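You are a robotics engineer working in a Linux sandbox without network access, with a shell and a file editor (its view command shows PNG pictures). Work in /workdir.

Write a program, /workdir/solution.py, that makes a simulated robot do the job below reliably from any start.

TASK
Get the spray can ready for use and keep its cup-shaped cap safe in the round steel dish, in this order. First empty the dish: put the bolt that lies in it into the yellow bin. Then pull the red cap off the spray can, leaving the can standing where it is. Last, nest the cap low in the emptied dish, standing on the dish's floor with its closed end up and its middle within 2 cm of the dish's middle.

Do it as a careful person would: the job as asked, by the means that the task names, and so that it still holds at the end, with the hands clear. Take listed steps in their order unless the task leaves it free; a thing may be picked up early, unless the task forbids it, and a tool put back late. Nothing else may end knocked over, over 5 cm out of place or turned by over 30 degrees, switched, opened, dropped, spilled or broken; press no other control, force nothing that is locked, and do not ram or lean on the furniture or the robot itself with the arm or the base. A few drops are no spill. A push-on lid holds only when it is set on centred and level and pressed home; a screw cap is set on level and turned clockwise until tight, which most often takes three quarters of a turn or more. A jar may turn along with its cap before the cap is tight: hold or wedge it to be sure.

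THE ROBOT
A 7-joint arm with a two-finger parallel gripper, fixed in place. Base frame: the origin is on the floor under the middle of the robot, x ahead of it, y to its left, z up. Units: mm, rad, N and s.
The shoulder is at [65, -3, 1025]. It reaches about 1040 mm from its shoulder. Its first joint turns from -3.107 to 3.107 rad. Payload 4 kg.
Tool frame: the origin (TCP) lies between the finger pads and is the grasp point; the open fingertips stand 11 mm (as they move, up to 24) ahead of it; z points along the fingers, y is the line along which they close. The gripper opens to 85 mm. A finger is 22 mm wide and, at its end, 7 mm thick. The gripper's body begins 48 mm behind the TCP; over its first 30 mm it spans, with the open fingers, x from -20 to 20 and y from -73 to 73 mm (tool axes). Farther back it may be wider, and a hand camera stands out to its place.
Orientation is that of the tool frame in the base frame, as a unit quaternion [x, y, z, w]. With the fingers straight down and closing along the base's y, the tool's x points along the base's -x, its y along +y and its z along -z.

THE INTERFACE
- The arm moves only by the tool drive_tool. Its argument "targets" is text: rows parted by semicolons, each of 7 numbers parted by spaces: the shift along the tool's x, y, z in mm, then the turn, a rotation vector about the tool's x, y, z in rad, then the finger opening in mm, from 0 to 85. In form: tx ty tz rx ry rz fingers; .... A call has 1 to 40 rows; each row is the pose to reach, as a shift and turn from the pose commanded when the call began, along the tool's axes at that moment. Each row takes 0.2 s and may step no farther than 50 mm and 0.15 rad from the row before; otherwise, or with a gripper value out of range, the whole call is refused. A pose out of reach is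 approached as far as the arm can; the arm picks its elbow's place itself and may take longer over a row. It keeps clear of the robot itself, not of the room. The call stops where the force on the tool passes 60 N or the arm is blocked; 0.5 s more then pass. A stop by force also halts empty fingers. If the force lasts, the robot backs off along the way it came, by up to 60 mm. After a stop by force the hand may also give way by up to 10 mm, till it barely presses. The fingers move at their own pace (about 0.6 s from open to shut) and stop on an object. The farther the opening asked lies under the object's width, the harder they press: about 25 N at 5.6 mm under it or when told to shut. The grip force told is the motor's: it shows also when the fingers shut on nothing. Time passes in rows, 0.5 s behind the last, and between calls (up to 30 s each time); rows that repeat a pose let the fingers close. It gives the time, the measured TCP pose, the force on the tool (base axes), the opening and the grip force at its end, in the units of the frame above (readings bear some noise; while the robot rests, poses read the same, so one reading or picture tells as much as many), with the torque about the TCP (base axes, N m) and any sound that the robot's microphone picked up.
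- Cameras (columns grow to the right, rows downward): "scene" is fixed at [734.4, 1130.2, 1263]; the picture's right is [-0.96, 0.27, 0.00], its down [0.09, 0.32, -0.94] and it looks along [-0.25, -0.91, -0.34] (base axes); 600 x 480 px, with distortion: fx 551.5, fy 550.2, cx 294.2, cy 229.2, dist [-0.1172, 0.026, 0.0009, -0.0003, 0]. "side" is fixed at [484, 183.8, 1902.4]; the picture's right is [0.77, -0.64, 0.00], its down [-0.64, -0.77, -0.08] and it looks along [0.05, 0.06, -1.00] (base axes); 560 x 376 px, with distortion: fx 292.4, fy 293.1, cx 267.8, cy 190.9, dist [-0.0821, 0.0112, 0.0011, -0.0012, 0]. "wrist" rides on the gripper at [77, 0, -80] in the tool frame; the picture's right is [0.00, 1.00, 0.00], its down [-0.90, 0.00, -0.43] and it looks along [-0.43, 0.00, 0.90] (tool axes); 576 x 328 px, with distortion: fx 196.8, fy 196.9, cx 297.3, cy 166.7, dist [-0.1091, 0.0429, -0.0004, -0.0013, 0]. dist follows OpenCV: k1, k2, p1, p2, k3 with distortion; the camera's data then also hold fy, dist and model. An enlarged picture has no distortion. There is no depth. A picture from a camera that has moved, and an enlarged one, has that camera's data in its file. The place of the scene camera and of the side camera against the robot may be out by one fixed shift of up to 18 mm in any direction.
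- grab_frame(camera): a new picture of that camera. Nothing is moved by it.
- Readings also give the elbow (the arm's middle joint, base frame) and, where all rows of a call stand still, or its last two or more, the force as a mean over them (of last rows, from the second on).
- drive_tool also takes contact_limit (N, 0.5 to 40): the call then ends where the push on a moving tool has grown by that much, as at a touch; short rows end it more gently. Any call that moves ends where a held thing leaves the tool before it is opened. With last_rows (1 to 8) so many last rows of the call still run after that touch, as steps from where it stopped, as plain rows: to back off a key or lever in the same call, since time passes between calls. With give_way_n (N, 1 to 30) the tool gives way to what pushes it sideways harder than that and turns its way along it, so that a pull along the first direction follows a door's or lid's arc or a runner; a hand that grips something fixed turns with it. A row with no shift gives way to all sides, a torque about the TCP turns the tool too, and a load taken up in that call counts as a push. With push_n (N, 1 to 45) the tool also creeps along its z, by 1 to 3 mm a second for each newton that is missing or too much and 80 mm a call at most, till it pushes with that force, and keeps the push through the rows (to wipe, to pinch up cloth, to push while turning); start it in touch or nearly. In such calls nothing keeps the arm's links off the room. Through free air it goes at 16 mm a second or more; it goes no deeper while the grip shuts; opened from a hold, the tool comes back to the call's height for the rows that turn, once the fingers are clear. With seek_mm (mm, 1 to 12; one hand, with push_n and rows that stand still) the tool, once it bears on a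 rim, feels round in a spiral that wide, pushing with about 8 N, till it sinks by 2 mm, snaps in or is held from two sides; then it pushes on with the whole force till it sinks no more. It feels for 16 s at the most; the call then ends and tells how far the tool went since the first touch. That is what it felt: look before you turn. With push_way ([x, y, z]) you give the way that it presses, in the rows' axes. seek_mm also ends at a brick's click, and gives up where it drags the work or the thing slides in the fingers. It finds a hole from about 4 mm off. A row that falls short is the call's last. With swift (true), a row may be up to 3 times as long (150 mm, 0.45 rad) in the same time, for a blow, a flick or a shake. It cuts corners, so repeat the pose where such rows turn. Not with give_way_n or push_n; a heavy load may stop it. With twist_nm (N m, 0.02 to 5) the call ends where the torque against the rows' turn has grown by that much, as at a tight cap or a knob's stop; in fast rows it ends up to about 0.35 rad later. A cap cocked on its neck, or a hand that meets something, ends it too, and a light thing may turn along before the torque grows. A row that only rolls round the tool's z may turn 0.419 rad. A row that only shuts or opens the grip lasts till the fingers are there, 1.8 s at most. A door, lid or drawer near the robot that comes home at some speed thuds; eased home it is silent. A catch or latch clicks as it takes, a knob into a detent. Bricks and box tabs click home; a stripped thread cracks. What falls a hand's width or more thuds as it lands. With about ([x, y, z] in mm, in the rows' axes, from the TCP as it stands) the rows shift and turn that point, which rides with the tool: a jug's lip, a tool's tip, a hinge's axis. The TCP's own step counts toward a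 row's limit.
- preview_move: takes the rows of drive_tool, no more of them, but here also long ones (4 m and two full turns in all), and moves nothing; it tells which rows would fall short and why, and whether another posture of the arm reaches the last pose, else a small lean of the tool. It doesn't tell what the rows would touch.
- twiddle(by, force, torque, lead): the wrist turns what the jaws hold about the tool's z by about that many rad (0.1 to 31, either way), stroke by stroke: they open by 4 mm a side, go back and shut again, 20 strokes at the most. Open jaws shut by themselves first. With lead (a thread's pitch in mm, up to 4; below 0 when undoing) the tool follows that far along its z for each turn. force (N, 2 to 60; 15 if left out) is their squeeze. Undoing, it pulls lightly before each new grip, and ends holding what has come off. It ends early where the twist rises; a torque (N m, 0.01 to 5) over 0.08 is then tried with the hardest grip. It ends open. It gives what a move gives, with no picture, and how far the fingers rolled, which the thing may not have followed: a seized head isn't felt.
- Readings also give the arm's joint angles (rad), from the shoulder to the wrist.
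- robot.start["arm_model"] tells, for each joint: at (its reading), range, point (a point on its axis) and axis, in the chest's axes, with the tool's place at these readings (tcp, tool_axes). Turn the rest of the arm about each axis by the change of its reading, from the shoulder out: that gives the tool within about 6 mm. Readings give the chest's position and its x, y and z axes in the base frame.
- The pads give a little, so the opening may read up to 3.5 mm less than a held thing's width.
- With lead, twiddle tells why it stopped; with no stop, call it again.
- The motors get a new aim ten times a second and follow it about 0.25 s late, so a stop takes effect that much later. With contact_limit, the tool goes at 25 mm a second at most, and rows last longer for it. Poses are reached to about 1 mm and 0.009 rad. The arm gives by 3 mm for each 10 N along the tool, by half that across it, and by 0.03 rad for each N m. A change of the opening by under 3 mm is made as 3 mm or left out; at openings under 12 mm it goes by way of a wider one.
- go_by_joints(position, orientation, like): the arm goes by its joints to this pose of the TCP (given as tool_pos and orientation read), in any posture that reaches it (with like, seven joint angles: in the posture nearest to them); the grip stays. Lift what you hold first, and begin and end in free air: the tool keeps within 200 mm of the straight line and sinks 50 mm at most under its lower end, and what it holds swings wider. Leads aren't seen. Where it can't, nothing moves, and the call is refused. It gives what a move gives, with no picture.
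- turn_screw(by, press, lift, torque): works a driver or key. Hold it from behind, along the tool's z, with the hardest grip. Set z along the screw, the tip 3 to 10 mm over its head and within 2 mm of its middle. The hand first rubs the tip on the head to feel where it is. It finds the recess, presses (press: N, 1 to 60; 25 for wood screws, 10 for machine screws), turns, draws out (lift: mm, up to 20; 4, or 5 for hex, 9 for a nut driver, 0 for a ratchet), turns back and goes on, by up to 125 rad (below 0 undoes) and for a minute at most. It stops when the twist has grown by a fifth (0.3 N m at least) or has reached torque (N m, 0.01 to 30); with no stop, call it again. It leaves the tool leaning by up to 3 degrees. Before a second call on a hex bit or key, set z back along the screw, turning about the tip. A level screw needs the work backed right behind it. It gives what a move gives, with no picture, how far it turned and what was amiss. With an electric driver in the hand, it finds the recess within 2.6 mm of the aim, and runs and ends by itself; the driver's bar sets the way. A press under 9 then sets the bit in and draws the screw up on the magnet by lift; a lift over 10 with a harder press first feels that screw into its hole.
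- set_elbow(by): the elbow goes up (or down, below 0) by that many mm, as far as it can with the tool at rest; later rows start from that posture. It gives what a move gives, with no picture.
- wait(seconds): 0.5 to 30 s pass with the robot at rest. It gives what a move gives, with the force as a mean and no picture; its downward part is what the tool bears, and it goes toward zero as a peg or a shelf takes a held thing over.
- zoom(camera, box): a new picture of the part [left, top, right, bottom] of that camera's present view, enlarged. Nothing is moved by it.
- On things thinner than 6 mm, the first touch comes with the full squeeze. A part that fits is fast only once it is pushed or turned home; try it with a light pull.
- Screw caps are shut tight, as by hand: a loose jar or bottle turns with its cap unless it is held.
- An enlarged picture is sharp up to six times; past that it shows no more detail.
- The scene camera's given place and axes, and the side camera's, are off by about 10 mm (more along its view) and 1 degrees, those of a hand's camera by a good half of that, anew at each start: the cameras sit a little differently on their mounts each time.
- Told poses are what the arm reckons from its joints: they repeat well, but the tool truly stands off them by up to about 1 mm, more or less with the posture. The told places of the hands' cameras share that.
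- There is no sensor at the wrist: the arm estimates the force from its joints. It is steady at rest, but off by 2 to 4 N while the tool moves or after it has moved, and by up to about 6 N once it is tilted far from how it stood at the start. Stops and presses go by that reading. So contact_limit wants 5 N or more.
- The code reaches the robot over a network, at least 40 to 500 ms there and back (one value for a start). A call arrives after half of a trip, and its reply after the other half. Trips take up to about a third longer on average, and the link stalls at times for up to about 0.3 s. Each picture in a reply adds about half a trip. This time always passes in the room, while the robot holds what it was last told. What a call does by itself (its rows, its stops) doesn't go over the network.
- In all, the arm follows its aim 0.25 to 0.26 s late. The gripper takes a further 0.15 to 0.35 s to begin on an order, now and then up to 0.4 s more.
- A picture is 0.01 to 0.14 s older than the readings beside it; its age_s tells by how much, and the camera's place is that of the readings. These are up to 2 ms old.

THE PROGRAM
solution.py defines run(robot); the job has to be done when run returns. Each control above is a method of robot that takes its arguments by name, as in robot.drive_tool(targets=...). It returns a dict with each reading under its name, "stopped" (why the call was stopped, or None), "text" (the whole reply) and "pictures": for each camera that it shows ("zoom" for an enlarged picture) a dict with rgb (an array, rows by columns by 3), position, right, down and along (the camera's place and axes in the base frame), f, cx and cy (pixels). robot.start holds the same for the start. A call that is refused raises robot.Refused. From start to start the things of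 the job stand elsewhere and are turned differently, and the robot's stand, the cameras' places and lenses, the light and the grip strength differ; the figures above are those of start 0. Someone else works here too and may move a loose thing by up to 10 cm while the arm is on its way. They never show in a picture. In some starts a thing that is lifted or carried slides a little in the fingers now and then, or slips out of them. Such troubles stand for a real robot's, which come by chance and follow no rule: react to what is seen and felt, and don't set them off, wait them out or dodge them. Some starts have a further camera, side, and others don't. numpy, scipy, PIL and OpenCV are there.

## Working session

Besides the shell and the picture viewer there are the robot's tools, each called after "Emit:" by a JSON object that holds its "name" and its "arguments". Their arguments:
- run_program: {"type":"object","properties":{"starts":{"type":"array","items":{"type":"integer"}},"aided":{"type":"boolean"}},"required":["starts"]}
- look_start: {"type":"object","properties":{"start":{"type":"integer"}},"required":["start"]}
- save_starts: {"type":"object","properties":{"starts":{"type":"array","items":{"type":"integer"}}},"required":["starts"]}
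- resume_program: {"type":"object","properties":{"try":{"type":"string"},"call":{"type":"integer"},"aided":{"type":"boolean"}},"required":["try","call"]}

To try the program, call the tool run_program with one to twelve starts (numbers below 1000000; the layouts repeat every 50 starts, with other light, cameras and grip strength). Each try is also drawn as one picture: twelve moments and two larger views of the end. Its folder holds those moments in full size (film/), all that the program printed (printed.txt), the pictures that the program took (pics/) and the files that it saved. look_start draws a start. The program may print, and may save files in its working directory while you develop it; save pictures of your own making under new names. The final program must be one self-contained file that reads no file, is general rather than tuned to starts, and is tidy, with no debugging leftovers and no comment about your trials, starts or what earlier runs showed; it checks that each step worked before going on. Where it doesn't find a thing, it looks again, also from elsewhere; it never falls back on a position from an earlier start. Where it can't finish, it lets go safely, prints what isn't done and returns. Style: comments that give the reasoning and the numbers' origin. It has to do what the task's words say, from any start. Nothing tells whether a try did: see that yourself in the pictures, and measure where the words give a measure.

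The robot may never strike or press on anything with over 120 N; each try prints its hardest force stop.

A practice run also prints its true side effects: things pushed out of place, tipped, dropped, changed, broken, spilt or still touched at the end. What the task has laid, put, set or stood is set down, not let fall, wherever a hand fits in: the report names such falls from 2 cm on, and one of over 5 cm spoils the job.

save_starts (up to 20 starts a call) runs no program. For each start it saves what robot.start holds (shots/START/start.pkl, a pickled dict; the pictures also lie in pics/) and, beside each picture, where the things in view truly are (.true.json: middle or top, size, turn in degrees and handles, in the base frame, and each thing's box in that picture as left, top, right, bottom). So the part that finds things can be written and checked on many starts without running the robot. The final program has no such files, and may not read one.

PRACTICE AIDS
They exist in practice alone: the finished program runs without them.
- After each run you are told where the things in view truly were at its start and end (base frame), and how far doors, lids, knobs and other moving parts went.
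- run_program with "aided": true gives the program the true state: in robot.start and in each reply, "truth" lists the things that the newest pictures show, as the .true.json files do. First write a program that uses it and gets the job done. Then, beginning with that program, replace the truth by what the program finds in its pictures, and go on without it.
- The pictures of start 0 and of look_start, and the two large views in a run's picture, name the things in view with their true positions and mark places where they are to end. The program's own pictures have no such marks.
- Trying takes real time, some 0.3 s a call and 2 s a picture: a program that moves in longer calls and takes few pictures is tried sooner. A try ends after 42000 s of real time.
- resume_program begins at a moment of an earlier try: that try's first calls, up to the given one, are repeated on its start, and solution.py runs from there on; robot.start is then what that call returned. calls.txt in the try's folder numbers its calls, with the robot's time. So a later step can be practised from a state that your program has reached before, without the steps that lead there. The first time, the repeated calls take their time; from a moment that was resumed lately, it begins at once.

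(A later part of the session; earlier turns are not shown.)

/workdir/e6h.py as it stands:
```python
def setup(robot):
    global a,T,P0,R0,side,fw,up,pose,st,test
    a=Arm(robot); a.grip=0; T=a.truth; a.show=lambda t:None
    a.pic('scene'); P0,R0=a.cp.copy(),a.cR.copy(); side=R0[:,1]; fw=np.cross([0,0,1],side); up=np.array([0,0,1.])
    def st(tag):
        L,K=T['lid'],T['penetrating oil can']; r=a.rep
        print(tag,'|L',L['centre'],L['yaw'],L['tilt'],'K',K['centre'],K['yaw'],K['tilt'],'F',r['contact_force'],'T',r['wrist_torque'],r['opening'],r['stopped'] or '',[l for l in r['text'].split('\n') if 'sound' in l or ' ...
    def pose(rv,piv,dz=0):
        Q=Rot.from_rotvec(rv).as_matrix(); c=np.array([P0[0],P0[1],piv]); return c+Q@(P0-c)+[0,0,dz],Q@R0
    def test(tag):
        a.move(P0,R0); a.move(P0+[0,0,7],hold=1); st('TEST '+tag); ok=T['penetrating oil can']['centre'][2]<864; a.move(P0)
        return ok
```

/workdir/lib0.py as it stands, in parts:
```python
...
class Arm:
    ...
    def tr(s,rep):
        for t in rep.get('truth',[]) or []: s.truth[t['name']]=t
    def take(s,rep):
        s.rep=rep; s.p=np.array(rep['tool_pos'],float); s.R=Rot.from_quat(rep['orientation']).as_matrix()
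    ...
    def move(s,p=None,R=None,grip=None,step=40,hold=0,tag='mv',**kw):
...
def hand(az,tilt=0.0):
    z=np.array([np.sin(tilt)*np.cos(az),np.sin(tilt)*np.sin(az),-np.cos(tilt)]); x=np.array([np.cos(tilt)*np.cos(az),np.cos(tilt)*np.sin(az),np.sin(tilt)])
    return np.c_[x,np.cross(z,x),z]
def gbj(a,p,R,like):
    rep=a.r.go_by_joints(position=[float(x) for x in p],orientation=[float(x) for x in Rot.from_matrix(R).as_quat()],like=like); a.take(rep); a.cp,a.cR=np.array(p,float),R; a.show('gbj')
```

Emit:
{"name": "resume_program", "arguments": {"try": "005_start0", "call": 12, "aided": true}}

```text
start 0: the program ran to its end; ended at 43 s after 20 calls; force stops 0; side effects: lubricant can/cap is still touched; picture: runs/011_start0/film.png
truly, at the start (base frame, mm): bolt middle [585.0, 250.0, 803.0], turned -90.0 degrees; parts bin middle [567.0, 26.0, 842.0], turned 123.0 degrees; penetrating oil can middle [620.0, 684.0, 861.0], turned -120.0 degrees; lid middle [620.0, 684.0, 933.0], turned -120.0 degrees; parts dish top [585.0, 250.0, 794.0], turned -90.0 degrees
truly, at the end (base frame, mm): bolt middle [585.0, 250.0, 803.0], turned -90.0 degrees; parts bin middle [567.0, 26.0, 842.0], turned 123.0 degrees; penetrating oil can middle [620.0, 684.0, 861.0], turned -119.0 degrees; lid middle [620.0, 684.0, 933.0], turned -119.0 degrees; parts dish top [585.0, 250.0, 794.0], turned -90.0 degrees; nipple tray middle [605.0, 970.0, 788.0], turned -90.0 degrees
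0 dp [0. 0. 0.] rv [0. 0. 0.] F [-1.57 -0.65 -0.6 ] T [ 0.07  0.24 -0.28] 0 0 None None
press -2 dp [ 0.1 -0.3 -0.1] rv [ 0.  0. -0.] F [-1.96 -0.44  1.63] T [ 0.11  0.23 -0.28] 0 0 None None
press -4 dp [ 0.2 -0.5 -0.2] rv [0. 0. 0.] F [-2.32 -0.36  3.5 ] T [ 0.14  0.2  -0.27] 0 0 None None
press -6 dp [ 0.3 -0.5 -0.2] rv [ 0.  0. -0.] F [-3.23  0.26  5.86] T [ 0.24  0.13 -0.23] 0 0 None None
press -8 dp [ 0.3 -0.6  0.2] rv [ 0.    0.01 -0.  ] F [-3.29  0.66  7.52] T [ 0.22  0.12 -0.24] 0 0 None None
press -10 dp [ 0.5 -0.4  0.2] rv [ 0.    0.01 -0.  ] F [-4.3   0.48  8.84] T [ 0.21  0.1  -0.2 ] 0 0 None None
time_s: 27.4
tool_pos: [620.7, 683.5, 937.1]
orientation: [0.834, 0.394, 0.349, -0.168]
contact_force: [-2.1, -3.7, 8.8]
mean force: [-2.33, -3.65, 8.84]
wrist_torque: [0.21, 0.1, -0.2]
opening: 65.1
grasp_force: 24.6
joint angles: [0.822, 1.042, -0.168, 0.812, 0.239, 0.506, -0.126]
elbow: [311.1, 262.0, 1237.9]
joints allow a turn about the tool's z of: [3.491, -3.491]
chest position: [-0.3, -0.2, 1024.8]
chest axes: [[1.0, 0.0, 0.0002], [0.0, 1.0, 0.0003], [-0.0002, -0.0003, 1.0]]
rock 0.01 dp [ 0.7 -0.3  0.2] rv [ 0.01  0.01 -0.  ] F [-4.42 -0.11  9.11] T [ 0.02  0.17 -0.24] 0 0 None None
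rock 0.02 dp [ 0.6 -0.6  0.1] rv [ 0.01  0.01 -0.  ] F [-4.45  0.46  9.87] T [-0.06 -0.09 -0.23] 0 0 None None
rock 0.03 dp [ 1.7 -0.9 -0.1] rv [ 0.01  0.01 -0.  ] F [-3.08  0.14  8.69] T [-0.33 -0.09 -0.2 ] 1 0 None None
rock 0.04 dp [ 2.8 -1.5  0.2] rv [ 0.02  0.01 -0.01] F [-3.66 -0.41  9.08] T [-0.48  0.14 -0.28] 1 1 None None
rock 0.05 dp [ 3.4 -1.7  0.3] rv [0.03 0.01 0.  ] F [-2.46  0.62  8.  ] T [-0.44  0.18 -0.24] 1 1 None None
rock 0.06 dp [ 3.6 -2.5  0.6] rv [ 0.03  0.01 -0.  ] F [-1.55  1.23  7.63] T [-0.51  0.06 -0.28] 1 1 None None
rock 0.07 dp [ 5.  -2.6  0.9] rv [ 0.04  0.01 -0.  ] F [-2.98  0.85  8.25] T [-0.76  0.18 -0.46] 2 2 None None
rock 0.08 dp [ 5.6 -3.2  0.7] rv [ 0.05  0.02 -0.01] F [-2.77  0.99  7.88] T [-0.81  0.26 -0.37] 2 2 None None
rock 0.09 dp [ 6.9 -4.   1.1] rv [ 0.06  0.01 -0.01] F [-1.91  1.64  8.44] T [-0.69  0.24 -0.24] 3 3 None None
rock 0.10 dp [ 7.1 -3.9  1.1] rv [ 0.06  0.01 -0.  ] F [-1.56  2.09  8.1 ] T [-0.85  0.21 -0.34] 3 3 None None
rock 0.11 dp [ 8.7 -4.8  1.2] rv [ 0.08  0.02 -0.01] F [-1.56  2.26  7.74] T [-1.16  0.34 -0.37] 4 3 None None
TEST x |L [620.0, 685.0, 940.0] -119.0 1 K [620.0, 684.0, 868.0] -119.0 1 F [-1.8, -0.6, -3.8] T [0.42, -0.04, -0.37] 65.1
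```

```bash
cd /workdir; head -24 runs/011_start0/printed.txt
```

```text
0 dp [0. 0. 0.] rv [0. 0. 0.] F [-1.57 -0.65 -0.6 ] T [ 0.07  0.24 -0.28] 0 0 None None
press -2 dp [ 0.1 -0.3 -0.1] rv [ 0.  0. -0.] F [-1.96 -0.44  1.63] T [ 0.11  0.23 -0.28] 0 0 None None
press -4 dp [ 0.2 -0.5 -0.2] rv [0. 0. 0.] F [-2.32 -0.36  3.5 ] T [ 0.14  0.2  -0.27] 0 0 None None
press -6 dp [ 0.3 -0.5 -0.2] rv [ 0.  0. -0.] F [-3.23  0.26  5.86] T [ 0.24  0.13 -0.23] 0 0 None None
press -8 dp [ 0.3 -0.6  0.2] rv [ 0.    0.01 -0.  ] F [-3.29  0.66  7.52] T [ 0.22  0.12 -0.24] 0 0 None None
press -10 dp [ 0.5 -0.4  0.2] rv [ 0.    0.01 -0.  ] F [-4.3   0.48  8.84] T [ 0.21  0.1  -0.2 ] 0 0 None None
time_s: 27.4
tool_pos: [620.7, 683.5, 937.1]
orientation: [0.834, 0.394, 0.349, -0.168]
contact_force: [-2.1, -3.7, 8.8]
mean force: [-2.33, -3.65, 8.84]
wrist_torque: [0.21, 0.1, -0.2]
opening: 65.1
grasp_force: 24.6
joint angles: [0.822, 1.042, -0.168, 0.812, 0.239, 0.506, -0.126]
elbow: [311.1, 262.0, 1237.9]
joints allow a turn about the tool's z of: [3.491, -3.491]
chest position: [-0.3, -0.2, 1024.8]
chest axes: [[1.0, 0.0, 0.0002], [0.0, 1.0, 0.0003], [-0.0002, -0.0003, 1.0]]
rock 0.01 dp [ 0.7 -0.3  0.2] rv [ 0.01  0.01 -0.  ] F [-4.42 -0.11  9.11] T [ 0.02  0.17 -0.24] 0 0 None None
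rock 0.02 dp [ 0.6 -0.6  0.1] rv [ 0.01  0.01 -0.  ] F [-4.45  0.46  9.87] T [-0.06 -0.09 -0.23] 0 0 None None
rock 0.03 dp [ 1.7 -0.9 -0.1] rv [ 0.01  0.01 -0.  ] F [-3.08  0.14  8.69] T [-0.33 -0.09 -0.2 ] 1 0 None None
rock 0.04 dp [ 2.8 -1.5  0.2] rv [ 0.02  0.01 -0.01] F [-3.66 -0.41  9.08] T [-0.48  0.14 -0.28] 1 1 None None
rock 0.05 dp [ 3.4 -1.7  0.3] rv [0.03 0.01 0.  ] F [-2.46  0.62  8.  ] T [-0.44  0.18 -0.24] 1 1 None None
```

```bash
cd /workdir; cat >> e6h.py <<'E'
def path(poses,**kw):
    rows=[]
    for p,R in poses:
        rows.append(' '.join('%.4f'%v for v in [*(a.cR.T@(p-a.cp)),*Rot.from_matrix(a.cR.T@R).as_rotvec(),a.grip]))
    rep=a.r.drive_tool(targets=';'.join(rows),**kw); a.take(rep); a.tr(rep)
    if rep['stopped']: a.cp,a.cR=a.p.copy(),a.R.copy(); print(rep['stopped'])
    else: a.cp,a.cR=poses[-1]
    return rep
def heard(): return [l for l in a.rep['text'].split('\n') if l.startswith('heard')]
def reseat():
    a.move(P0,R0)
    for dz in (-8,-16,-24,-32):
        a.move(P0+[0,0,dz],hold=1); h=heard()
        if h: break
    print('   reseat',dz,h,a.rep['contact_force'],T['lid']['centre'],T['penetrating oil can']['centre']); a.move(P0)
    return bool(h)
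E
cat > e6.py <<'E'
def run(robot):
    setup(robot)
    for dz,amp,ax,nm in ((-3,.06,fw,'fw'),(-6,.06,fw,'fw'),(-6,.12,fw,'fw'),(-3,.12,fw,'fw'),(0,.12,fw,'fw'),(-6,.12,side,'side'),(-10,.12,fw,'fw')):
        a.move(*pose(fw*0,910,dz))
        for n in range(8):
            path([pose(ax*amp*s,910,dz) for s in (1,1,0,-1,-1,0)])
            if heard(): break
        print(dz,amp,nm,'cycles',n+1,heard(),a.rep['contact_force'],T['lid']['centre'],T['penetrating oil can']['centre'],T['penetrating oil can']['yaw'])
        if heard() and not reseat(): print(list(a.rep)); break
    test('x')
E
cat lib0.py e6h.py e6.py > solution.py
```

```text
(no output)
```

Emit:
{"name": "resume_program", "arguments": {"try": "005_start0", "call": 12, "aided": true}}

```text
start 0: the program ran to its end; ended at 137 s after 67 calls; force stops 0; side effects: lubricant can/cap is still touched; picture: runs/012_start0/film.png
truly, at the start (base frame, mm): bolt middle [585.0, 250.0, 803.0], turned -90.0 degrees; parts bin middle [567.0, 26.0, 842.0], turned 123.0 degrees; penetrating oil can middle [620.0, 684.0, 861.0], turned -120.0 degrees; lid middle [620.0, 684.0, 933.0], turned -120.0 degrees; parts dish top [585.0, 250.0, 794.0], turned -90.0 degrees
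truly, at the end (base frame, mm): bolt middle [585.0, 250.0, 803.0], turned -90.0 degrees; parts bin middle [567.0, 26.0, 842.0], turned 123.0 degrees; penetrating oil can middle [620.0, 685.0, 867.0], turned -118.0 degrees; lid middle [620.0, 685.0, 939.0], turned -118.0 degrees; parts dish top [585.0, 250.0, 794.0], turned -90.0 degrees; nipple tray middle [605.0, 970.0, 788.0], turned -90.0 degrees
-3 0.06 fw cycles 8 [] [-2.2, -0.3, 4.5] [619.0, 685.0, 933.0] [619.0, 685.0, 861.0] -120.0
-6 0.06 fw cycles 8 [] [-1.1, -0.1, 3.7] [619.0, 686.0, 933.0] [619.0, 686.0, 861.0] -119.0
-6 0.12 fw cycles 8 [] [-0.7, -2.6, 4.5] [621.0, 684.0, 933.0] [621.0, 684.0, 861.0] -119.0
-3 0.12 fw cycles 8 [] [0.9, -1.9, 3.0] [619.0, 685.0, 933.0] [619.0, 685.0, 861.0] -119.0
0 0.12 fw cycles 8 [] [-1.1, -1.3, -2.5] [619.0, 685.0, 935.0] [618.0, 685.0, 863.0] -119.0
-6 0.12 side cycles 8 [] [-0.4, -0.2, 0.7] [620.0, 685.0, 934.0] [621.0, 686.0, 862.0] -118.0
-10 0.12 fw cycles 8 [] [-0.2, -1.2, 3.3] [622.0, 684.0, 933.0] [622.0, 684.0, 861.0] -118.0
TEST x |L [621.0, 685.0, 947.0] -118.0 0 K [620.0, 685.0, 875.0] -118.0 0 F [-2.3, 0.5, -4.8] T [0.35, -0.33, -0.29] 64.8
```

```bash
cd /workdir; tail -12 runs/010_start0/calls.txt | tr '\n' ';'; echo; head -8 runs/006_start0/calls.txt | tr '\n' ';'; sed -n 13,24p runs/006_start0/calls.txt | tr '\n' ';'; ls runs/010_start0 runs/010_start0/film
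```

```text
39 48.1 s drive_tool;40 48.9 s drive_tool;41 50.6 s drive_tool;42 51.3 s drive_tool;43 52.3 s drive_tool;44 53.3 s drive_tool;45 54.2 s drive_tool;46 55.2 s drive_tool;47 56.2 s drive_tool;48 57.0 s drive_tool;49 58.7 s drive_tool;50 59.5 s drive_tool;
1 8.3 s go_by_joints;2 8.4 s zoom;3 11.6 s drive_tool;4 11.7 s zoom;5 13.5 s drive_tool;6 13.5 s zoom;7 15.1 s drive_tool;8 15.2 s zoom;13 21.5 s grab_frame;14 22.9 s drive_tool;15 23.0 s grab_frame;16 24.8 s drive_tool;17 24.8 s grab_frame;18 26.4 s drive_tool;19 26.4 s grab_frame;20 27.6 s drive_tool;21 27.7 s grab_frame;22 28.9 s drive_tool;23 29.0 s grab_frame;24 30.2 s drive_tool;runs/010_start0:
calls.txt
film
film.png
pics
printed.txt
solution.py

runs/010_start0/film:
00_21s.png
01_21s.png
02_27s.png
03_27s.png
04_32s.png
05_38s.png
06_43s.png
07_49s.png
08_54s.png
09_54s.png
10_59s.png
11_60s.png
```

```bash
cd /workdir; cat >> e6h.py <<'E'
def s2(tag):
    r=a.rep; L,K=T['lid'],T['penetrating oil can']; B=np.c_[fw,side,up]
    print(tag,'dp',(a.p-P0)@B,'rv',np.round(1000*Rot.from_matrix(a.R@R0.T).as_rotvec()@B),'F',np.array(r.get('mean force',r['contact_force']))@B,'T',np.array(r['wrist_torque'])@B,L['tilt'],K['tilt'],L['centre'][2],K['centre'][2],r['opening'],r['grasp_force'],heard() or '',r['stopped'] or '')
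    return heard()
E
cat > e6.py <<'E'
def run(robot):
    setup(robot)
    s2('0')
    for an in np.arange(1,13)*0.005:
        a.move(*pose(fw*an,910,0),hold=1)
        if s2(f'rock {an:.3f}'): print(list(a.rep)); break
E
cat lib0.py e6h.py e6.py > solution.py
```

```text
(no output)
```

Emit:
{"name": "resume_program", "arguments": {"try": "010_start0", "call": 44, "aided": true}}

```text
start 0: the program ran to its end; ended at 56 s after 4 calls; force stops 0; side effects: lubricant can/cap is still touched; picture: runs/013_start0/film.png
truly, at the start (base frame, mm): bolt middle [585.0, 250.0, 803.0], turned -90.0 degrees; parts bin middle [567.0, 26.0, 842.0], turned 123.0 degrees; penetrating oil can middle [620.0, 684.0, 861.0], turned -120.0 degrees; lid middle [620.0, 684.0, 933.0], turned -120.0 degrees; parts dish top [585.0, 250.0, 794.0], turned -90.0 degrees
truly, at the end (base frame, mm): bolt middle [585.0, 250.0, 803.0], turned -90.0 degrees; parts bin middle [567.0, 26.0, 842.0], turned 123.0 degrees; penetrating oil can middle [620.0, 684.0, 861.0], turned -120.0 degrees; lid middle [621.0, 684.0, 933.0], turned -119.0 degrees; parts dish top [585.0, 250.0, 794.0], turned -90.0 degrees; nipple tray middle [605.0, 970.0, 788.0], turned -90.0 degrees
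0 dp [0. 0. 0.] rv [0. 0. 0.] F [-2.14  0.02  3.2 ] T [-0.3   0.37 -0.29] 1 1 933.0 861.0 64.8 25.0  
rock 0.005 dp [-0.06 -0.08  0.  ] rv [ 3. -1. -1.] F [-2.14  0.02  2.9 ] T [-0.27  0.37 -0.29] 1 1 933.0 861.0 64.8 24.7  
rock 0.010 dp [-0.1   0.34  0.1 ] rv [ 4. -1. -3.] F [-0.98  0.47  4.4 ] T [-0.33  0.14 -0.28] 1 1 933.0 861.0 64.8 24.7  
rock 0.015 dp [-0.22 -1.37 -0.1 ] rv [20. -2.  1.] F [-2.54  0.46  4.2 ] T [-0.05  0.27 -0.29] 2 0 933.0 861.0 64.8 24.3 ['heard: pop'] 
['stopped', 'text', 'time_s', 'tool_pos', 'orientation', 'contact_force', 'wrist_torque', 'opening', 'grasp_force', 'joint angles', 'elbow', "joints allow a turn about the tool's z of", 'chest position', 'chest axes', 'heard', 'truth', 'pictures']
```

```bash
cd /workdir; cat > e6.py <<'E'
def run(robot):
    setup(robot)
    for dz in (-2,-3,-4,-5,-1,-6):
      for sg in (1,-1):
        a.move(*pose(fw*0,910,3)); a.move(*pose(fw*0,910,dz))
        for k in range(4):
            path([pose(fw*sg*(k*4+i+1)*.005,910,dz) for i in range(4)])
            if heard(): s2(f'POP {dz} {sg} {k}'); return
            if k==1: s2(f'{dz} {sg} {k}')
E
cat lib0.py e6h.py e6.py > solution.py
```

```text
(no output)
```

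Emit:
{"name": "resume_program", "arguments": {"try": "005_start0", "call": 12, "aided": true}}

```text
start 0: the program ran to its end; ended at 27 s after 5 calls; force stops 0; side effects: lubricant can/cap is still touched; picture: runs/014_start0/film.png
truly, at the start (base frame, mm): bolt middle [585.0, 250.0, 803.0], turned -90.0 degrees; parts bin middle [567.0, 26.0, 842.0], turned 123.0 degrees; penetrating oil can middle [620.0, 684.0, 861.0], turned -120.0 degrees; lid middle [620.0, 684.0, 933.0], turned -120.0 degrees; parts dish top [585.0, 250.0, 794.0], turned -90.0 degrees
truly, at the end (base frame, mm): bolt middle [585.0, 250.0, 803.0], turned -90.0 degrees; parts bin middle [567.0, 26.0, 842.0], turned 123.0 degrees; penetrating oil can middle [620.0, 685.0, 861.0], turned -120.0 degrees; lid middle [620.0, 685.0, 933.0], turned -120.0 degrees; parts dish top [585.0, 250.0, 794.0], turned -90.0 degrees; nipple tray middle [605.0, 970.0, 788.0], turned -90.0 degrees
POP -2 1 1 dp [-0.09  0.2   0.  ] rv [35.  4. -1.] F [ 0.04 -1.07  3.1 ] T [-0.12  0.15 -0.36] 2 0 933.0 861.0 65.1 24.6 ['heard: pop']
```

```bash
cd /workdir; cat > e6.py <<'E'
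def run(robot):
    setup(robot)
    def slow(dz,sg,rate=.005,amp=0.08):
        a.move(*pose(fw*0,910,3)); a.move(*pose(fw*0,910,dz),hold=1); f0=a.rep['contact_force'][2]
        n=int(round(amp/rate)); 
        path([pose(fw*sg*(i+1)*rate,910,dz) for i in range(n)])
        return s2(f'dz {dz} sg {sg} rate {rate} f0 {f0}')
    for dz,sg,rate in [(-2,1,.005),(-2,1,.005),(-2,-1,.005),(-4,1,.005),(-2,1,.02),(-7,1,.005),(-2,1,.01),(-1,1,.005)]:
        if slow(dz,sg,rate):
            if not reseat(): break
    test('x')
E
cat lib0.py e6h.py e6.py > solution.py
```

```text
(no output)
```

Emit:
{"name": "resume_program", "arguments": {"try": "005_start0", "call": 12, "aided": true}}

```text
start 0: the program ran to its end; ended at 72 s after 33 calls; force stops 0; side effects: lubricant can/cap is still touched; picture: runs/015_start0/film.png
truly, at the start (base frame, mm): bolt middle [585.0, 250.0, 803.0], turned -90.0 degrees; parts bin middle [567.0, 26.0, 842.0], turned 123.0 degrees; penetrating oil can middle [620.0, 684.0, 861.0], turned -120.0 degrees; lid middle [620.0, 684.0, 933.0], turned -120.0 degrees; parts dish top [585.0, 250.0, 794.0], turned -90.0 degrees
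truly, at the end (base frame, mm): bolt middle [585.0, 250.0, 803.0], turned -90.0 degrees; parts bin middle [567.0, 26.0, 842.0], turned 123.0 degrees; penetrating oil can middle [618.0, 684.0, 862.0], turned -119.0 degrees; lid middle [619.0, 685.0, 934.0], turned -119.0 degrees; parts dish top [585.0, 250.0, 794.0], turned -90.0 degrees; nipple tray middle [605.0, 970.0, 788.0], turned -90.0 degrees
dz -2 sg 1 rate 0.005 f0 1.8 dp [-0.11  1.76  1.3 ] rv [73.  6. -4.] F [-3.09 -1.11  5.1 ] T [-0.08  0.28 -0.42] 4 0 934.0 861.0 65.1 24.8 ['heard: pop'] 
   reseat -24 ['heard: snap'] [-3.5, -5.3, 20.8] [621.0, 686.0, 933.0] [621.0, 685.0, 861.0]
dz -2 sg 1 rate 0.005 f0 3.6 dp [0.25 5.35 0.8 ] rv [57.  1.  0.] F [-4.11  1.28  3.8 ] T [-0.38  0.25 -0.32] 4 4 935.0 863.0 64.8 24.0  
dz -2 sg -1 rate 0.005 f0 -2.3 dp [ 0.18 -4.67  0.9 ] rv [-63.   2.   1.] F [-0.46 -2.47  2.3 ] T [ 0.8   0.47 -0.18] 3 3 934.0 863.0 64.8 24.4  
dz -4 sg 1 rate 0.005 f0 2.9 dp [0.27 4.43 0.7 ] rv [54.  6. -3.] F [-1.53  1.76  3.2 ] T [-0.6   0.41 -0.39] 3 3 934.0 863.0 64.8 24.6  
dz -2 sg 1 rate 0.02 f0 0.9 dp [0.16 6.2  0.9 ] rv [56.  3. -0.] F [-0.57  0.71  3.3 ] T [-0.61  0.12 -0.36] 3 3 935.0 863.0 64.8 24.4  
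dz -7 sg 1 rate 0.005 f0 4.5 dp [0.84 5.77 0.9 ] rv [54. 10. -9.] F [-3.24  1.86  5.  ] T [-0.72  0.09 -0.34] 3 3 934.0 863.0 64.8 24.6  
dz -2 sg 1 rate 0.01 f0 2.6 dp [0.14 4.28 0.8 ] rv [53.  5. -6.] F [-1.51  2.25  4.6 ] T [-0.65  0.17 -0.25] 3 3 934.0 862.0 64.8 24.2  
dz -1 sg 1 rate 0.005 f0 0.2 dp [-0.49  2.08  1.1 ] rv [65.  5. -0.] F [-0.71  0.7   2.1 ] T [-0.46  0.25 -0.25] 4 4 935.0 863.0 64.8 24.4  
TEST x |L [620.0, 685.0, 941.0] -119.0 1 K [619.0, 684.0, 869.0] -119.0 1 F [-1.0, -0.7, -5.4] T [0.37, -0.14, -0.28] 64.8
```

```bash
cd /workdir; cat >> e6h.py <<'E'
import builtins
_out=[]
def print(*x): _out.append(' '.join(str(v) for v in x)); open('out.txt','w').write('\n'.join(_out)+'\n')
SH=np.array([60,0,1025.])
def reach(p,R): return np.linalg.norm(np.array(p)-310*R[:,2]-SH)
def to_can(robot,tilt0=15,dz=4):
    global a,T,P0,R0,side,fw,up
    setup(robot); 
    C=np.array(T['lid']['centre']); az=np.arctan2(C[1],C[0]-60)
    for tilt in np.radians(np.arange(tilt0,65,5)):
        R=hand(az,tilt); G=C+[0,0,dz]
        if max(reach(G+[0,0,60],R),reach(G-130*R[:,2]+[0,0,15],R))<705: break
    gbj(a,G-130*R[:,2]+[0,0,30],R,[az,0.7,0,1.1,0,0.6,0])
    for d in (70,50,50,0):
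        C=np.array(T['lid']['centre']); G=C+[0,0,dz]; a.move(G-R[:,2]*d,R,grip=85)
    a.move(grip=0,hold=3)
    P0,R0=a.cp.copy(),a.cR.copy(); side=R0[:,1]; fw=np.cross([0,0,1],side)
    print('tilt',np.degrees(tilt),a.rep['opening'],a.rep['grasp_force'],a.rep['joint angles']); s2('base')
E
cat > e6.py <<'E'
def run(robot):
    to_can(robot)
    def slow(dz,sg,rate=.005,amp=0.08):
        a.move(*pose(fw*0,910,3)); a.move(*pose(fw*0,910,dz),hold=1); f0=a.rep['contact_force'][2]
        n=int(round(amp/rate)); 
        for k in range(0,n,4):
            path([pose(fw*sg*(k+i+1)*rate,910,dz) for i in range(4)])
            if heard(): break
        return s2(f'dz {dz} sg {sg} k {k} f0 {f0}')
    for dz in (-2,-1,-3,0,-5,-8):
        for sg in (1,-1):
            if slow(dz,sg): return
E
cat lib0.py e6h.py e6.py > solution.py
```

```text
(no output)
```

Emit:
{"name": "run_program", "arguments": {"starts": [0,1,2,3,4,5], "aided": true}}

```text
start 0: the program ran to its end; ended at 102 s after 79 calls; force stops 0; side effects: lubricant can/cap is still touched; picture: runs/016_start0/film.png
truly, at the start (base frame, mm): bolt middle [585.0, 250.0, 803.0], turned -90.0 degrees; parts bin middle [567.0, 26.0, 842.0], turned 123.0 degrees; penetrating oil can middle [620.0, 684.0, 861.0], turned -120.0 degrees; lid middle [620.0, 684.0, 933.0], turned -120.0 degrees; parts dish top [585.0, 250.0, 794.0], turned -90.0 degrees
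truly, at the end (base frame, mm): bolt middle [585.0, 250.0, 803.0], turned -90.0 degrees; parts bin middle [567.0, 26.0, 842.0], turned 123.0 degrees; penetrating oil can middle [619.0, 686.0, 862.0], turned -118.0 degrees; lid middle [616.0, 689.0, 934.0], turned -118.0 degrees; parts dish top [585.0, 250.0, 794.0], turned -90.0 degrees; nipple tray middle [605.0, 970.0, 788.0], turned -90.0 degrees

start 1: the program ran to its end; ended at 105 s after 79 calls; force stops 0; side effects: lubricant can/cap is still touched; picture: runs/016_start1/film.png
truly, at the start (base frame, mm): bolt middle [535.0, 150.0, 803.0], turned -90.0 degrees; parts bin middle [462.0, -274.0, 842.0], turned 1.0 degrees; penetrating oil can middle [466.0, 323.0, 861.0], turned 41.0 degrees; lid middle [466.0, 323.0, 933.0], turned 41.0 degrees; parts dish top [535.0, 150.0, 794.0], turned -90.0 degrees
truly, at the end (base frame, mm): bolt middle [535.0, 150.0, 803.0], turned -90.0 degrees; parts bin middle [462.0, -274.0, 842.0], turned 1.0 degrees; penetrating oil can middle [468.0, 325.0, 862.0], turned 44.0 degrees; lid middle [466.0, 328.0, 934.0], turned 43.0 degrees; parts dish top [535.0, 150.0, 794.0], turned -90.0 degrees; steel parts dish middle [535.0, 150.0, 801.0], turned -90.0 degrees

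start 2: the program ran to its end; ended at 19 s after 12 calls; force stops 0; side effects: lubricant can/cap is still touched; picture: runs/016_start2/film.png
truly, at the start (base frame, mm): bolt middle [585.0, 200.0, 803.0], turned -90.0 degrees; parts bin middle [621.0, -24.0, 842.0], turned -179.0 degrees; penetrating oil can middle [604.0, 631.0, 861.0], turned -163.0 degrees; lid middle [604.0, 631.0, 933.0], turned -163.0 degrees; parts dish top [585.0, 200.0, 794.0], turned -90.0 degrees
truly, at the end (base frame, mm): bolt middle [585.0, 200.0, 803.0], turned -90.0 degrees; parts bin middle [621.0, -24.0, 842.0], turned -179.0 degrees; penetrating oil can middle [604.0, 631.0, 861.0], turned -163.0 degrees; lid middle [604.0, 631.0, 935.0], turned -163.0 degrees; parts dish top [585.0, 200.0, 794.0], turned -90.0 degrees; nipple tray middle [605.0, 920.0, 788.0], turned -90.0 degrees

start 3: the program ran to its end; ended at 33 s after 23 calls; force stops 0; side effects: lubricant can/cap is still touched; picture: runs/016_start3/film.png
truly, at the start (base frame, mm): bolt middle [535.0, 150.0, 803.0], turned -90.0 degrees; parts bin middle [500.0, -91.0, 842.0], turned 98.0 degrees; penetrating oil can middle [511.0, 511.0, 861.0], turned 131.0 degrees; lid middle [511.0, 511.0, 933.0], turned 131.0 degrees; parts dish top [535.0, 150.0, 794.0], turned -90.0 degrees; steel parts dish middle [535.0, 150.0, 801.0], turned -90.0 degrees
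truly, at the end (base frame, mm): bolt middle [535.0, 150.0, 803.0], turned -90.0 degrees; parts bin middle [500.0, -91.0, 842.0], turned 98.0 degrees; penetrating oil can middle [511.0, 511.0, 861.0], turned 130.0 degrees; lid middle [511.0, 511.0, 933.0], turned 130.0 degrees; parts dish top [535.0, 150.0, 794.0], turned -90.0 degrees; spoke nipple middle [580.0, 859.0, 786.0], turned -17.0 degrees; steel parts dish middle [535.0, 150.0, 801.0], turned -90.0 degrees; spoke nipple middle [578.0, 868.0, 786.0], turned 175.0 degrees; nipple tray middle [555.0, 870.0, 788.0], turned -90.0 degrees; spoke nipple middle [533.0, 881.0, 786.0], turned -148.0 degrees; spoke nipple middle [575.0, 878.0, 786.0], turned 1.0 degrees; spoke nipple middle [593.0, 873.0, 786.0], turned 67.0 degrees; spoke nipple middle [527.0, 887.0, 786.0], turned -168.0 degrees; spoke nipple middle [567.0, 886.0, 786.0], turned 12.0 degrees; spoke nipple middle [578.0, 891.0, 786.0], turned -52.0 degrees; spoke nipple middle [530.0, 899.0, 786.0], turned -149.0 degrees

start 4: the program ran to its end; ended at 107 s after 79 calls; force stops 0; side effects: lubricant can/cap is still touched; picture: runs/016_start4/film.png
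truly, at the start (base frame, mm): bolt middle [585.0, 200.0, 803.0], turned -90.0 degrees; parts bin middle [567.0, -165.0, 842.0], turned 30.0 degrees; penetrating oil can middle [613.0, 336.0, 861.0], turned 2.0 degrees; lid middle [613.0, 336.0, 933.0], turned 2.0 degrees; parts dish top [585.0, 200.0, 794.0], turned -90.0 degrees
truly, at the end (base frame, mm): bolt middle [585.0, 200.0, 803.0], turned -90.0 degrees; parts bin middle [567.0, -165.0, 842.0], turned 30.0 degrees; penetrating oil can middle [614.0, 336.0, 863.0], turned -1.0 degrees; lid middle [613.0, 340.0, 935.0], turned -1.0 degrees; parts dish top [585.0, 200.0, 794.0], turned -90.0 degrees; steel parts dish middle [585.0, 200.0, 801.0], turned -90.0 degrees

start 5: the program ran to its end; ended at 135 s after 79 calls; force stops 0; side effects: lubricant can/cap is still touched; picture: runs/016_start5/film.png
truly, at the start (base frame, mm): bolt middle [485.0, 200.0, 803.0], turned -90.0 degrees; parts bin middle [450.0, -66.0, 842.0], turned -141.0 degrees; penetrating oil can middle [426.0, 566.0, 861.0], turned -36.0 degrees; lid middle [426.0, 566.0, 933.0], turned -36.0 degrees; parts dish top [485.0, 200.0, 794.0], turned -90.0 degrees
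truly, at the end (base frame, mm): bolt middle [485.0, 200.0, 803.0], turned -90.0 degrees; parts bin middle [450.0, -66.0, 842.0], turned -141.0 degrees; penetrating oil can middle [424.0, 567.0, 862.0], turned -37.0 degrees; lid middle [423.0, 570.0, 934.0], turned -37.0 degrees; parts dish top [485.0, 200.0, 794.0], turned -90.0 degrees; spoke nipple middle [509.0, 871.0, 786.0], turned 176.0 degrees; spoke nipple middle [473.0, 893.0, 786.0], turned -26.0 degrees; spoke nipple middle [502.0, 893.0, 786.0], turned -125.0 degrees; spoke nipple middle [515.0, 889.0, 786.0], turned 153.0 degrees; spoke nipple middle [532.0, 886.0, 786.0], turned -138.0 degrees; spoke nipple middle [479.0, 902.0, 786.0], turned -157.0 degrees; spoke nipple middle [496.0, 900.0, 786.0], turned 62.0 degrees; spoke nipple middle [521.0, 897.0, 786.0], turned -34.0 degrees; spoke nipple middle [468.0, 911.0, 786.0], turned 94.0 degrees; spoke nipple middle [513.0, 909.0, 786.0], turned 174.0 degrees; spoke nipple middle [483.0, 914.0, 786.0], turned 122.0 degrees
```

```bash
cd /workdir; for i in 0 1 2 3 4 5; do echo == $i; cat runs/016_start$i/out.txt | sed 's/\.0\b//g; s/  */ /g'; done
```

```text
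== 0
tilt 45 65.1 24.5 [0.897, 1.035, 0.045, 0.805, -0.07, 0.518, 0.04]
base dp [-0.22 0.05 0.1 ] rv [ 1. -1. 1.] F [-1.77 0.17 -0.13] T [ 0.05 0.38 -0.15] 0 0 933 861 65.1 24.5 
dz -2 sg 1 k 12 f0 3.8 dp [-0.07 4.97 1. ] rv [53. 5. -5.] F [-1.11 1.17 2.7 ] T [-0.53 0.25 -0.2 ] 3 3 934 862 65.1 24.9 
dz -2 sg -1 k 12 f0 3.3 dp [ 0.76 -6.18 1.2 ] rv [-61. 1. 3.] F [-3. -1.93 3.5 ] T [ 0.74 0.36 -0.01] 3 3 934 863 64.8 24.1 
dz -1 sg 1 k 12 f0 -3 dp [-0.03 3.12 1.3 ] rv [63. 4. -0.] F [-1.69 1.25 1.4 ] T [-0.19 0.58 -0.32] 4 4 935 863 64.8 23.7 
dz -1 sg -1 k 12 f0 0.7 dp [ 0.1 -3.19 1.5 ] rv [-64. 4. -0.] F [-1.84 -2.24 2.9 ] T [ 0.51 0.4 -0.27] 3 3 935 863 64.8 24.4 
dz -3 sg 1 k 12 f0 2.3 dp [0.2 5.14 1.3 ] rv [58. 5. -7.] F [-1.54 1.91 4.2 ] T [-0.53 0.35 -0.24] 3 3 934 863 64.8 24 
dz -3 sg -1 k 12 f0 1.3 dp [ 0.25 -5.38 1.6 ] rv [-62. 3. 3.] F [-1.24 -1.83 5.3 ] T [ 0.59 0.1 -0.2 ] 3 3 935 863 64.8 24.4 
dz 0 sg 1 k 12 f0 -2.6 dp [-0.09 3.05 1.6 ] rv [70. 3. -2.] F [-0.51 1.58 0.6 ] T [-0.41 0.29 -0.19] 4 4 935 863 64.8 24.3 
dz 0 sg -1 k 12 f0 -2.6 dp [ 0.03 -3.9 1.7 ] rv [-72. 2. 6.] F [-0.96 -1.02 0.9 ] T [ 0.49 0.4 -0.03] 4 4 935 863 64.8 24.4 
dz -5 sg 1 k 12 f0 3.7 dp [0.17 5.42 1.3 ] rv [52. 7. -5.] F [-2.95 1.77 2. ] T [-0.59 0.38 -0.26] 3 3 934 862 64.8 24.8 
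dz -5 sg -1 k 12 f0 3.7 dp [ 0.48 -5.57 1.1 ] rv [-59. 2. 2.] F [-2.2 -1.43 3.7 ] T [ 0.8 0.3 -0.06] 3 3 934 862 64.8 23.9 
dz -8 sg 1 k 12 f0 3.2 dp [1.39 4.54 1.3 ] rv [61. 8. 0.] F [-2.74 1.08 3.2 ] T [-0.51 0.5 -0.25] 4 4 935 863 64.8 24.5 
dz -8 sg -1 k 12 f0 4.4 dp [ 1.22 -5.78 0.9 ] rv [-58. 10. 4.] F [-3.08 -2.65 4.9 ] T [ 0.7 0.15 -0.27] 3 3 934 862 64.8 24.5 
== 1
tilt 14.999999999999998 66 26.6 [0.642, 0.428, -0.037, 1.721, 0.023, 0.73, -0.014]
base dp [-0.61 -0.36 0.2 ] rv [-1. 2. 3.] F [ 0.38 -0.13 -0.17] T [-0.09 0.05 -0.03] 0 0 933 861 66 26.6 
dz -2 sg 1 k 12 f0 3.2 dp [0.65 4.48 1.2 ] rv [58. 5. -2.] F [2.19 1.74 4. ] T [-0.81 -0.25 -0.03] 3 2 934 862 66 26.9 
dz -2 sg -1 k 12 f0 1.7 dp [ 1.22 -6.19 1.4 ] rv [-60. 2. -1.] F [ 0.1 -3.5 4. ] T [ 0.37 -0.09 -0.02] 4 4 935 863 66 26.8 
dz -1 sg 1 k 12 f0 0.7 dp [0.54 4.14 0.9 ] rv [56. -0. -5.] F [1.74 3.43 3.6 ] T [-0.76 -0.18 0.06] 3 2 934 862 66 26.7 
dz -1 sg -1 k 12 f0 -0.4 dp [ 0.22 -4.3 1. ] rv [-56. -0. 2.] F [ 0.98 -2.67 3.3 ] T [ 0.62 -0.21 0.03] 3 3 934 863 65.5 26.5 
dz -3 sg 1 k 12 f0 3.5 dp [0.36 4.37 0.2 ] rv [57. 4. -4.] F [2.36 0.73 4. ] T [-1.18 -0.32 -0.05] 2 2 934 862 66 27.2 
dz -3 sg -1 k 12 f0 4.4 dp [ 0.27 -2.59 0.8 ] rv [-71. 7. -0.] F [0.13 1.12 5.3 ] T [ 0.29 -0.1 0.14] 5 0 935 861 65.5 26.5 
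dz 0 sg 1 k 12 f0 1.8 dp [0.04 1.56 1.5 ] rv [77. 5. -2.] F [ 1.84 -0.71 2.6 ] T [-0.33 -0.24 0.14] 4 0 935 861 65.5 26.8 
dz 0 sg -1 k 12 f0 1.6 dp [ 0.07 -1.86 1.4 ] rv [-75. 1. -1.] F [1.28 1.28 2.2 ] T [0.05 0.03 0.01] 5 0 935 861 65.5 26.9 
dz -5 sg 1 k 12 f0 5.8 dp [0.8 2.04 0.3 ] rv [71. 3. 4.] F [ 0.93 -1.17 8. ] T [-0.4 -0.27 0.02] 3 0 934 861 65.5 26.9 
dz -5 sg -1 k 12 f0 6.5 dp [ 0.68 -2.14 1. ] rv [-70. 7. -4.] F [-1.05 0.19 9.2 ] T [ 0.05 0.18 -0.15] 5 0 935 861 65.5 26.5 
dz -8 sg 1 k 12 f0 11.4 dp [ 1.28 4.98 -0.7 ] rv [54. 6. -5.] F [ 1.83 2.35 10.9 ] T [-1.04 -0.29 0.22] 2 2 934 862 66 26.6 
dz -8 sg -1 k 12 f0 9 dp [ 2.3 -4.18 -1.2 ] rv [-63. 10. -1.] F [ 0.29 -1.17 8.9 ] T [ 0.67 -0.03 -0.03] 3 3 934 862 65.5 27 
== 2
tilt 35 64.6 38 [0.857, 0.977, -0.002, 0.815, 0, 0.74, 0.002]
base dp [-0.42 -0.03 0.4 ] rv [ 3. -2. 0.] F [0.01 2.52 1.33] T [0.26 0.01 0.01] 1 1 933 861 64.6 38 
dz -2 sg 1 k 8 f0 2 dp [0.23 1.65 1.8 ] rv [55. -2. -4.] F [-0.77 2.78 5.2 ] T [ 0.25 -0.07 -0.01] 2 0 935 861 64.6 38.6 ['heard: pop'] 
== 3
tilt 14.999999999999998 65.2 42.4 [0.838, 0.791, -0.014, 1.056, 0.009, 1.035, 0]
base dp [-0.25 0.62 0. ] rv [0. 0. 3.] F [ 0.91 -0.67 0.61] T [-0.1 -0.13 0.05] 0 0 933 861 65.2 42.4 
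dz -2 sg 1 k 12 f0 2.8 dp [0.87 4.3 1.4 ] rv [58. -0. -0.] F [-0.11 1.83 4.9 ] T [-0.74 -0.22 -0.02] 3 3 934 862 65.2 42.5 
dz -2 sg -1 k 12 f0 4 dp [ 0.57 -6.91 1.6 ] rv [-55. 4. 3.] F [-0.4 -3.78 4. ] T [0.68 0.05 0.09] 3 3 934 862 65.2 42.3 
dz -1 sg 1 k 4 f0 0.9 dp [-0.4 0.75 0.2 ] rv [35. 3. 1.] F [-0.63 -1.31 3.8 ] T [-0.2 -0.15 0.02] 2 0 933 861 65.2 41.9 ['heard: pop'] 
== 4
tilt 14.999999999999998 65.5 19.7 [0.531, 0.705, -0.03, 1.22, 0.026, 0.956, -0.016]
base dp [-0.19 -0.46 -0.2 ] rv [-0. -2. 1.] F [ 1.23 2.28 -1.77] T [ 0.3 -0.05 0.26] 0 0 933 861 65.5 19.7 
dz -2 sg 1 k 12 f0 2.7 dp [0.47 5.2 0.6 ] rv [56. 4. -6.] F [1.44 3.22 4. ] T [-0.4 -0.35 0.24] 3 2 934 862 65.5 19.9 
dz -2 sg -1 k 12 f0 2 dp [-0.12 -5.57 0.2 ] rv [-64. 4. 2.] F [ 2.44 -0.74 5.7 ] T [ 0.75 -0.26 -0.06] 3 3 934 862 65.2 19.5 
dz -1 sg 1 k 12 f0 0.8 dp [0.27 3.21 0.3 ] rv [63. -1. -3.] F [2.15 2.24 1.4 ] T [-0.43 -0.18 0.18] 3 3 934 862 65.2 19.3 
dz -1 sg -1 k 12 f0 -0.7 dp [ 0.2 -2.45 0.2 ] rv [-63. -2. -0.] F [ 3.04 -0.38 3.8 ] T [ 0.72 -0.29 0.17] 3 3 934 862 65.2 18.6 
dz -3 sg 1 k 12 f0 1.5 dp [ 0.01 4.8 -0.4 ] rv [56. 2. -4.] F [1.12 2.78 4.9 ] T [-0.4 -0.15 0.3 ] 3 3 934 862 65.2 19.5 
dz -3 sg -1 k 12 f0 3.6 dp [ 0.72 -5.42 -0.6 ] rv [-60. 3. 0.] F [ 0.4 -1.04 5. ] T [ 0.65 -0.04 0.18] 3 3 934 862 64.8 18.5 
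dz 0 sg 1 k 12 f0 -2.9 dp [-0.38 0.24 0.3 ] rv [76. 3. 1.] F [ 2.53 1.42 -2. ] T [ 0.03 -0.26 0.28] 4 4 935 863 64.8 18.7 
dz 0 sg -1 k 12 f0 -1.6 dp [ 0.25 -2.54 -0.4 ] rv [-70. 2. 1.] F [ 1.99 -0.19 -0.5 ] T [ 0.4 -0.4 0.1] 4 4 935 863 64.8 18.3 
dz -5 sg 1 k 12 f0 3.4 dp [ 1.09 5.34 -0.5 ] rv [59. 5. 1.] F [-0.84 3.12 3. ] T [-0.56 0.03 0.05] 3 3 934 862 64.8 18.4 
dz -5 sg -1 k 12 f0 4.8 dp [ 0.37 -5.04 -0.6 ] rv [-63. 6. 2.] F [ 1.02 -0.9 5.6 ] T [ 0.78 -0.12 0.14] 3 3 934 863 64.8 19.2 
dz -8 sg 1 k 12 f0 5.6 dp [ 1.34 6.08 -1.7 ] rv [53. 7. -4.] F [1.64 1.35 6. ] T [-0.96 -0.52 -0.06] 3 3 934 862 64.8 18.9 
dz -8 sg -1 k 12 f0 5 dp [ 1.45 -4.5 -1.7 ] rv [-63. 6. 4.] F [1.59 0.27 5.1 ] T [ 0.54 -0.31 0.09] 4 4 935 863 64.8 18.2 
== 5
tilt 14.999999999999998 66 31.7 [0.993, 0.77, -0.005, 1.094, 0.007, 1.016, -0.007]
base dp [-0.05 -0.44 0. ] rv [-2. -1. -5.] F [-2.35 -0.77 -1.06] T [-0.15 0.48 0.13] 0 0 933 861 66 31.7 
dz -2 sg 1 k 12 f0 1.3 dp [0.17 5.97 1.6 ] rv [52. 1. -2.] F [-2.34 0.8 3.6 ] T [-0.81 0.2 0.05] 3 3 934 862 66 31.5 
dz -2 sg -1 k 12 f0 1.7 dp [-0.1 -4.94 1.3 ] rv [-58. 4. 2.] F [-2.18 -4.66 4.7 ] T [0.38 0.26 0.18] 3 3 934 862 66 31.7 
dz -1 sg 1 k 12 f0 2.6 dp [-0.12 6.63 1.6 ] rv [55. 3. -4.] F [-1.23 1.04 4.5 ] T [-0.85 0.33 0.12] 3 3 935 863 66 31.9 
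dz -1 sg -1 k 12 f0 1.2 dp [-0.05 -4.13 1.1 ] rv [-55. 3. 1.] F [-1.47 -3.93 4.3 ] T [0.41 0.17 0.14] 3 3 934 862 66 31.5 
dz -3 sg 1 k 12 f0 3.8 dp [0.71 6.45 1.3 ] rv [54. 2. -6.] F [-2.5 2.57 4.7 ] T [-0.7 0.41 -0.13] 3 3 935 863 66 31.4 
dz -3 sg -1 k 12 f0 3.6 dp [ 0.38 -5.13 1.3 ] rv [-59. 6. 2.] F [-2.4 -5. 4.2] T [0.46 0.16 0.16] 3 3 934 862 66 31.4 
dz 0 sg 1 k 12 f0 -0.2 dp [-0.52 5.1 1.4 ] rv [55. 0. -6.] F [-1.15 0.98 3.4 ] T [-0.95 0.24 -0.01] 4 3 935 863 66 31.5 
dz 0 sg -1 k 12 f0 0.1 dp [-0.67 -3.62 1.2 ] rv [-59. 1. 2.] F [-0.82 -4.59 2.6 ] T [0.32 0.17 0.04] 3 3 934 862 66 31.6 
dz -5 sg 1 k 12 f0 3.5 dp [1.19 6.26 1.4 ] rv [57. 4. -5.] F [-3.51 0.84 3.9 ] T [-1.12 0.37 -0.09] 4 4 935 863 65.5 31.7 
dz -5 sg -1 k 12 f0 3.5 dp [ 0.63 -5.65 0.7 ] rv [-57. 7. 1.] F [-3.59 -4.82 3. ] T [0.14 0.31 0.17] 3 3 934 862 65.5 31.4 
dz -8 sg 1 k 12 f0 7.8 dp [1.21 6.84 0.9 ] rv [49. 7. -2.] F [-4.42 0.71 8.3 ] T [-1.3 0.28 -0.21] 3 3 934 862 65.5 31.9 
dz -8 sg -1 k 12 f0 8.1 dp [ 0.75 -5.84 0. ] rv [-51. 6. 10.] F [-3.85 -4.66 6.3 ] T [0.59 0.32 0.14] 3 3 934 862 65.5 31.8 
```

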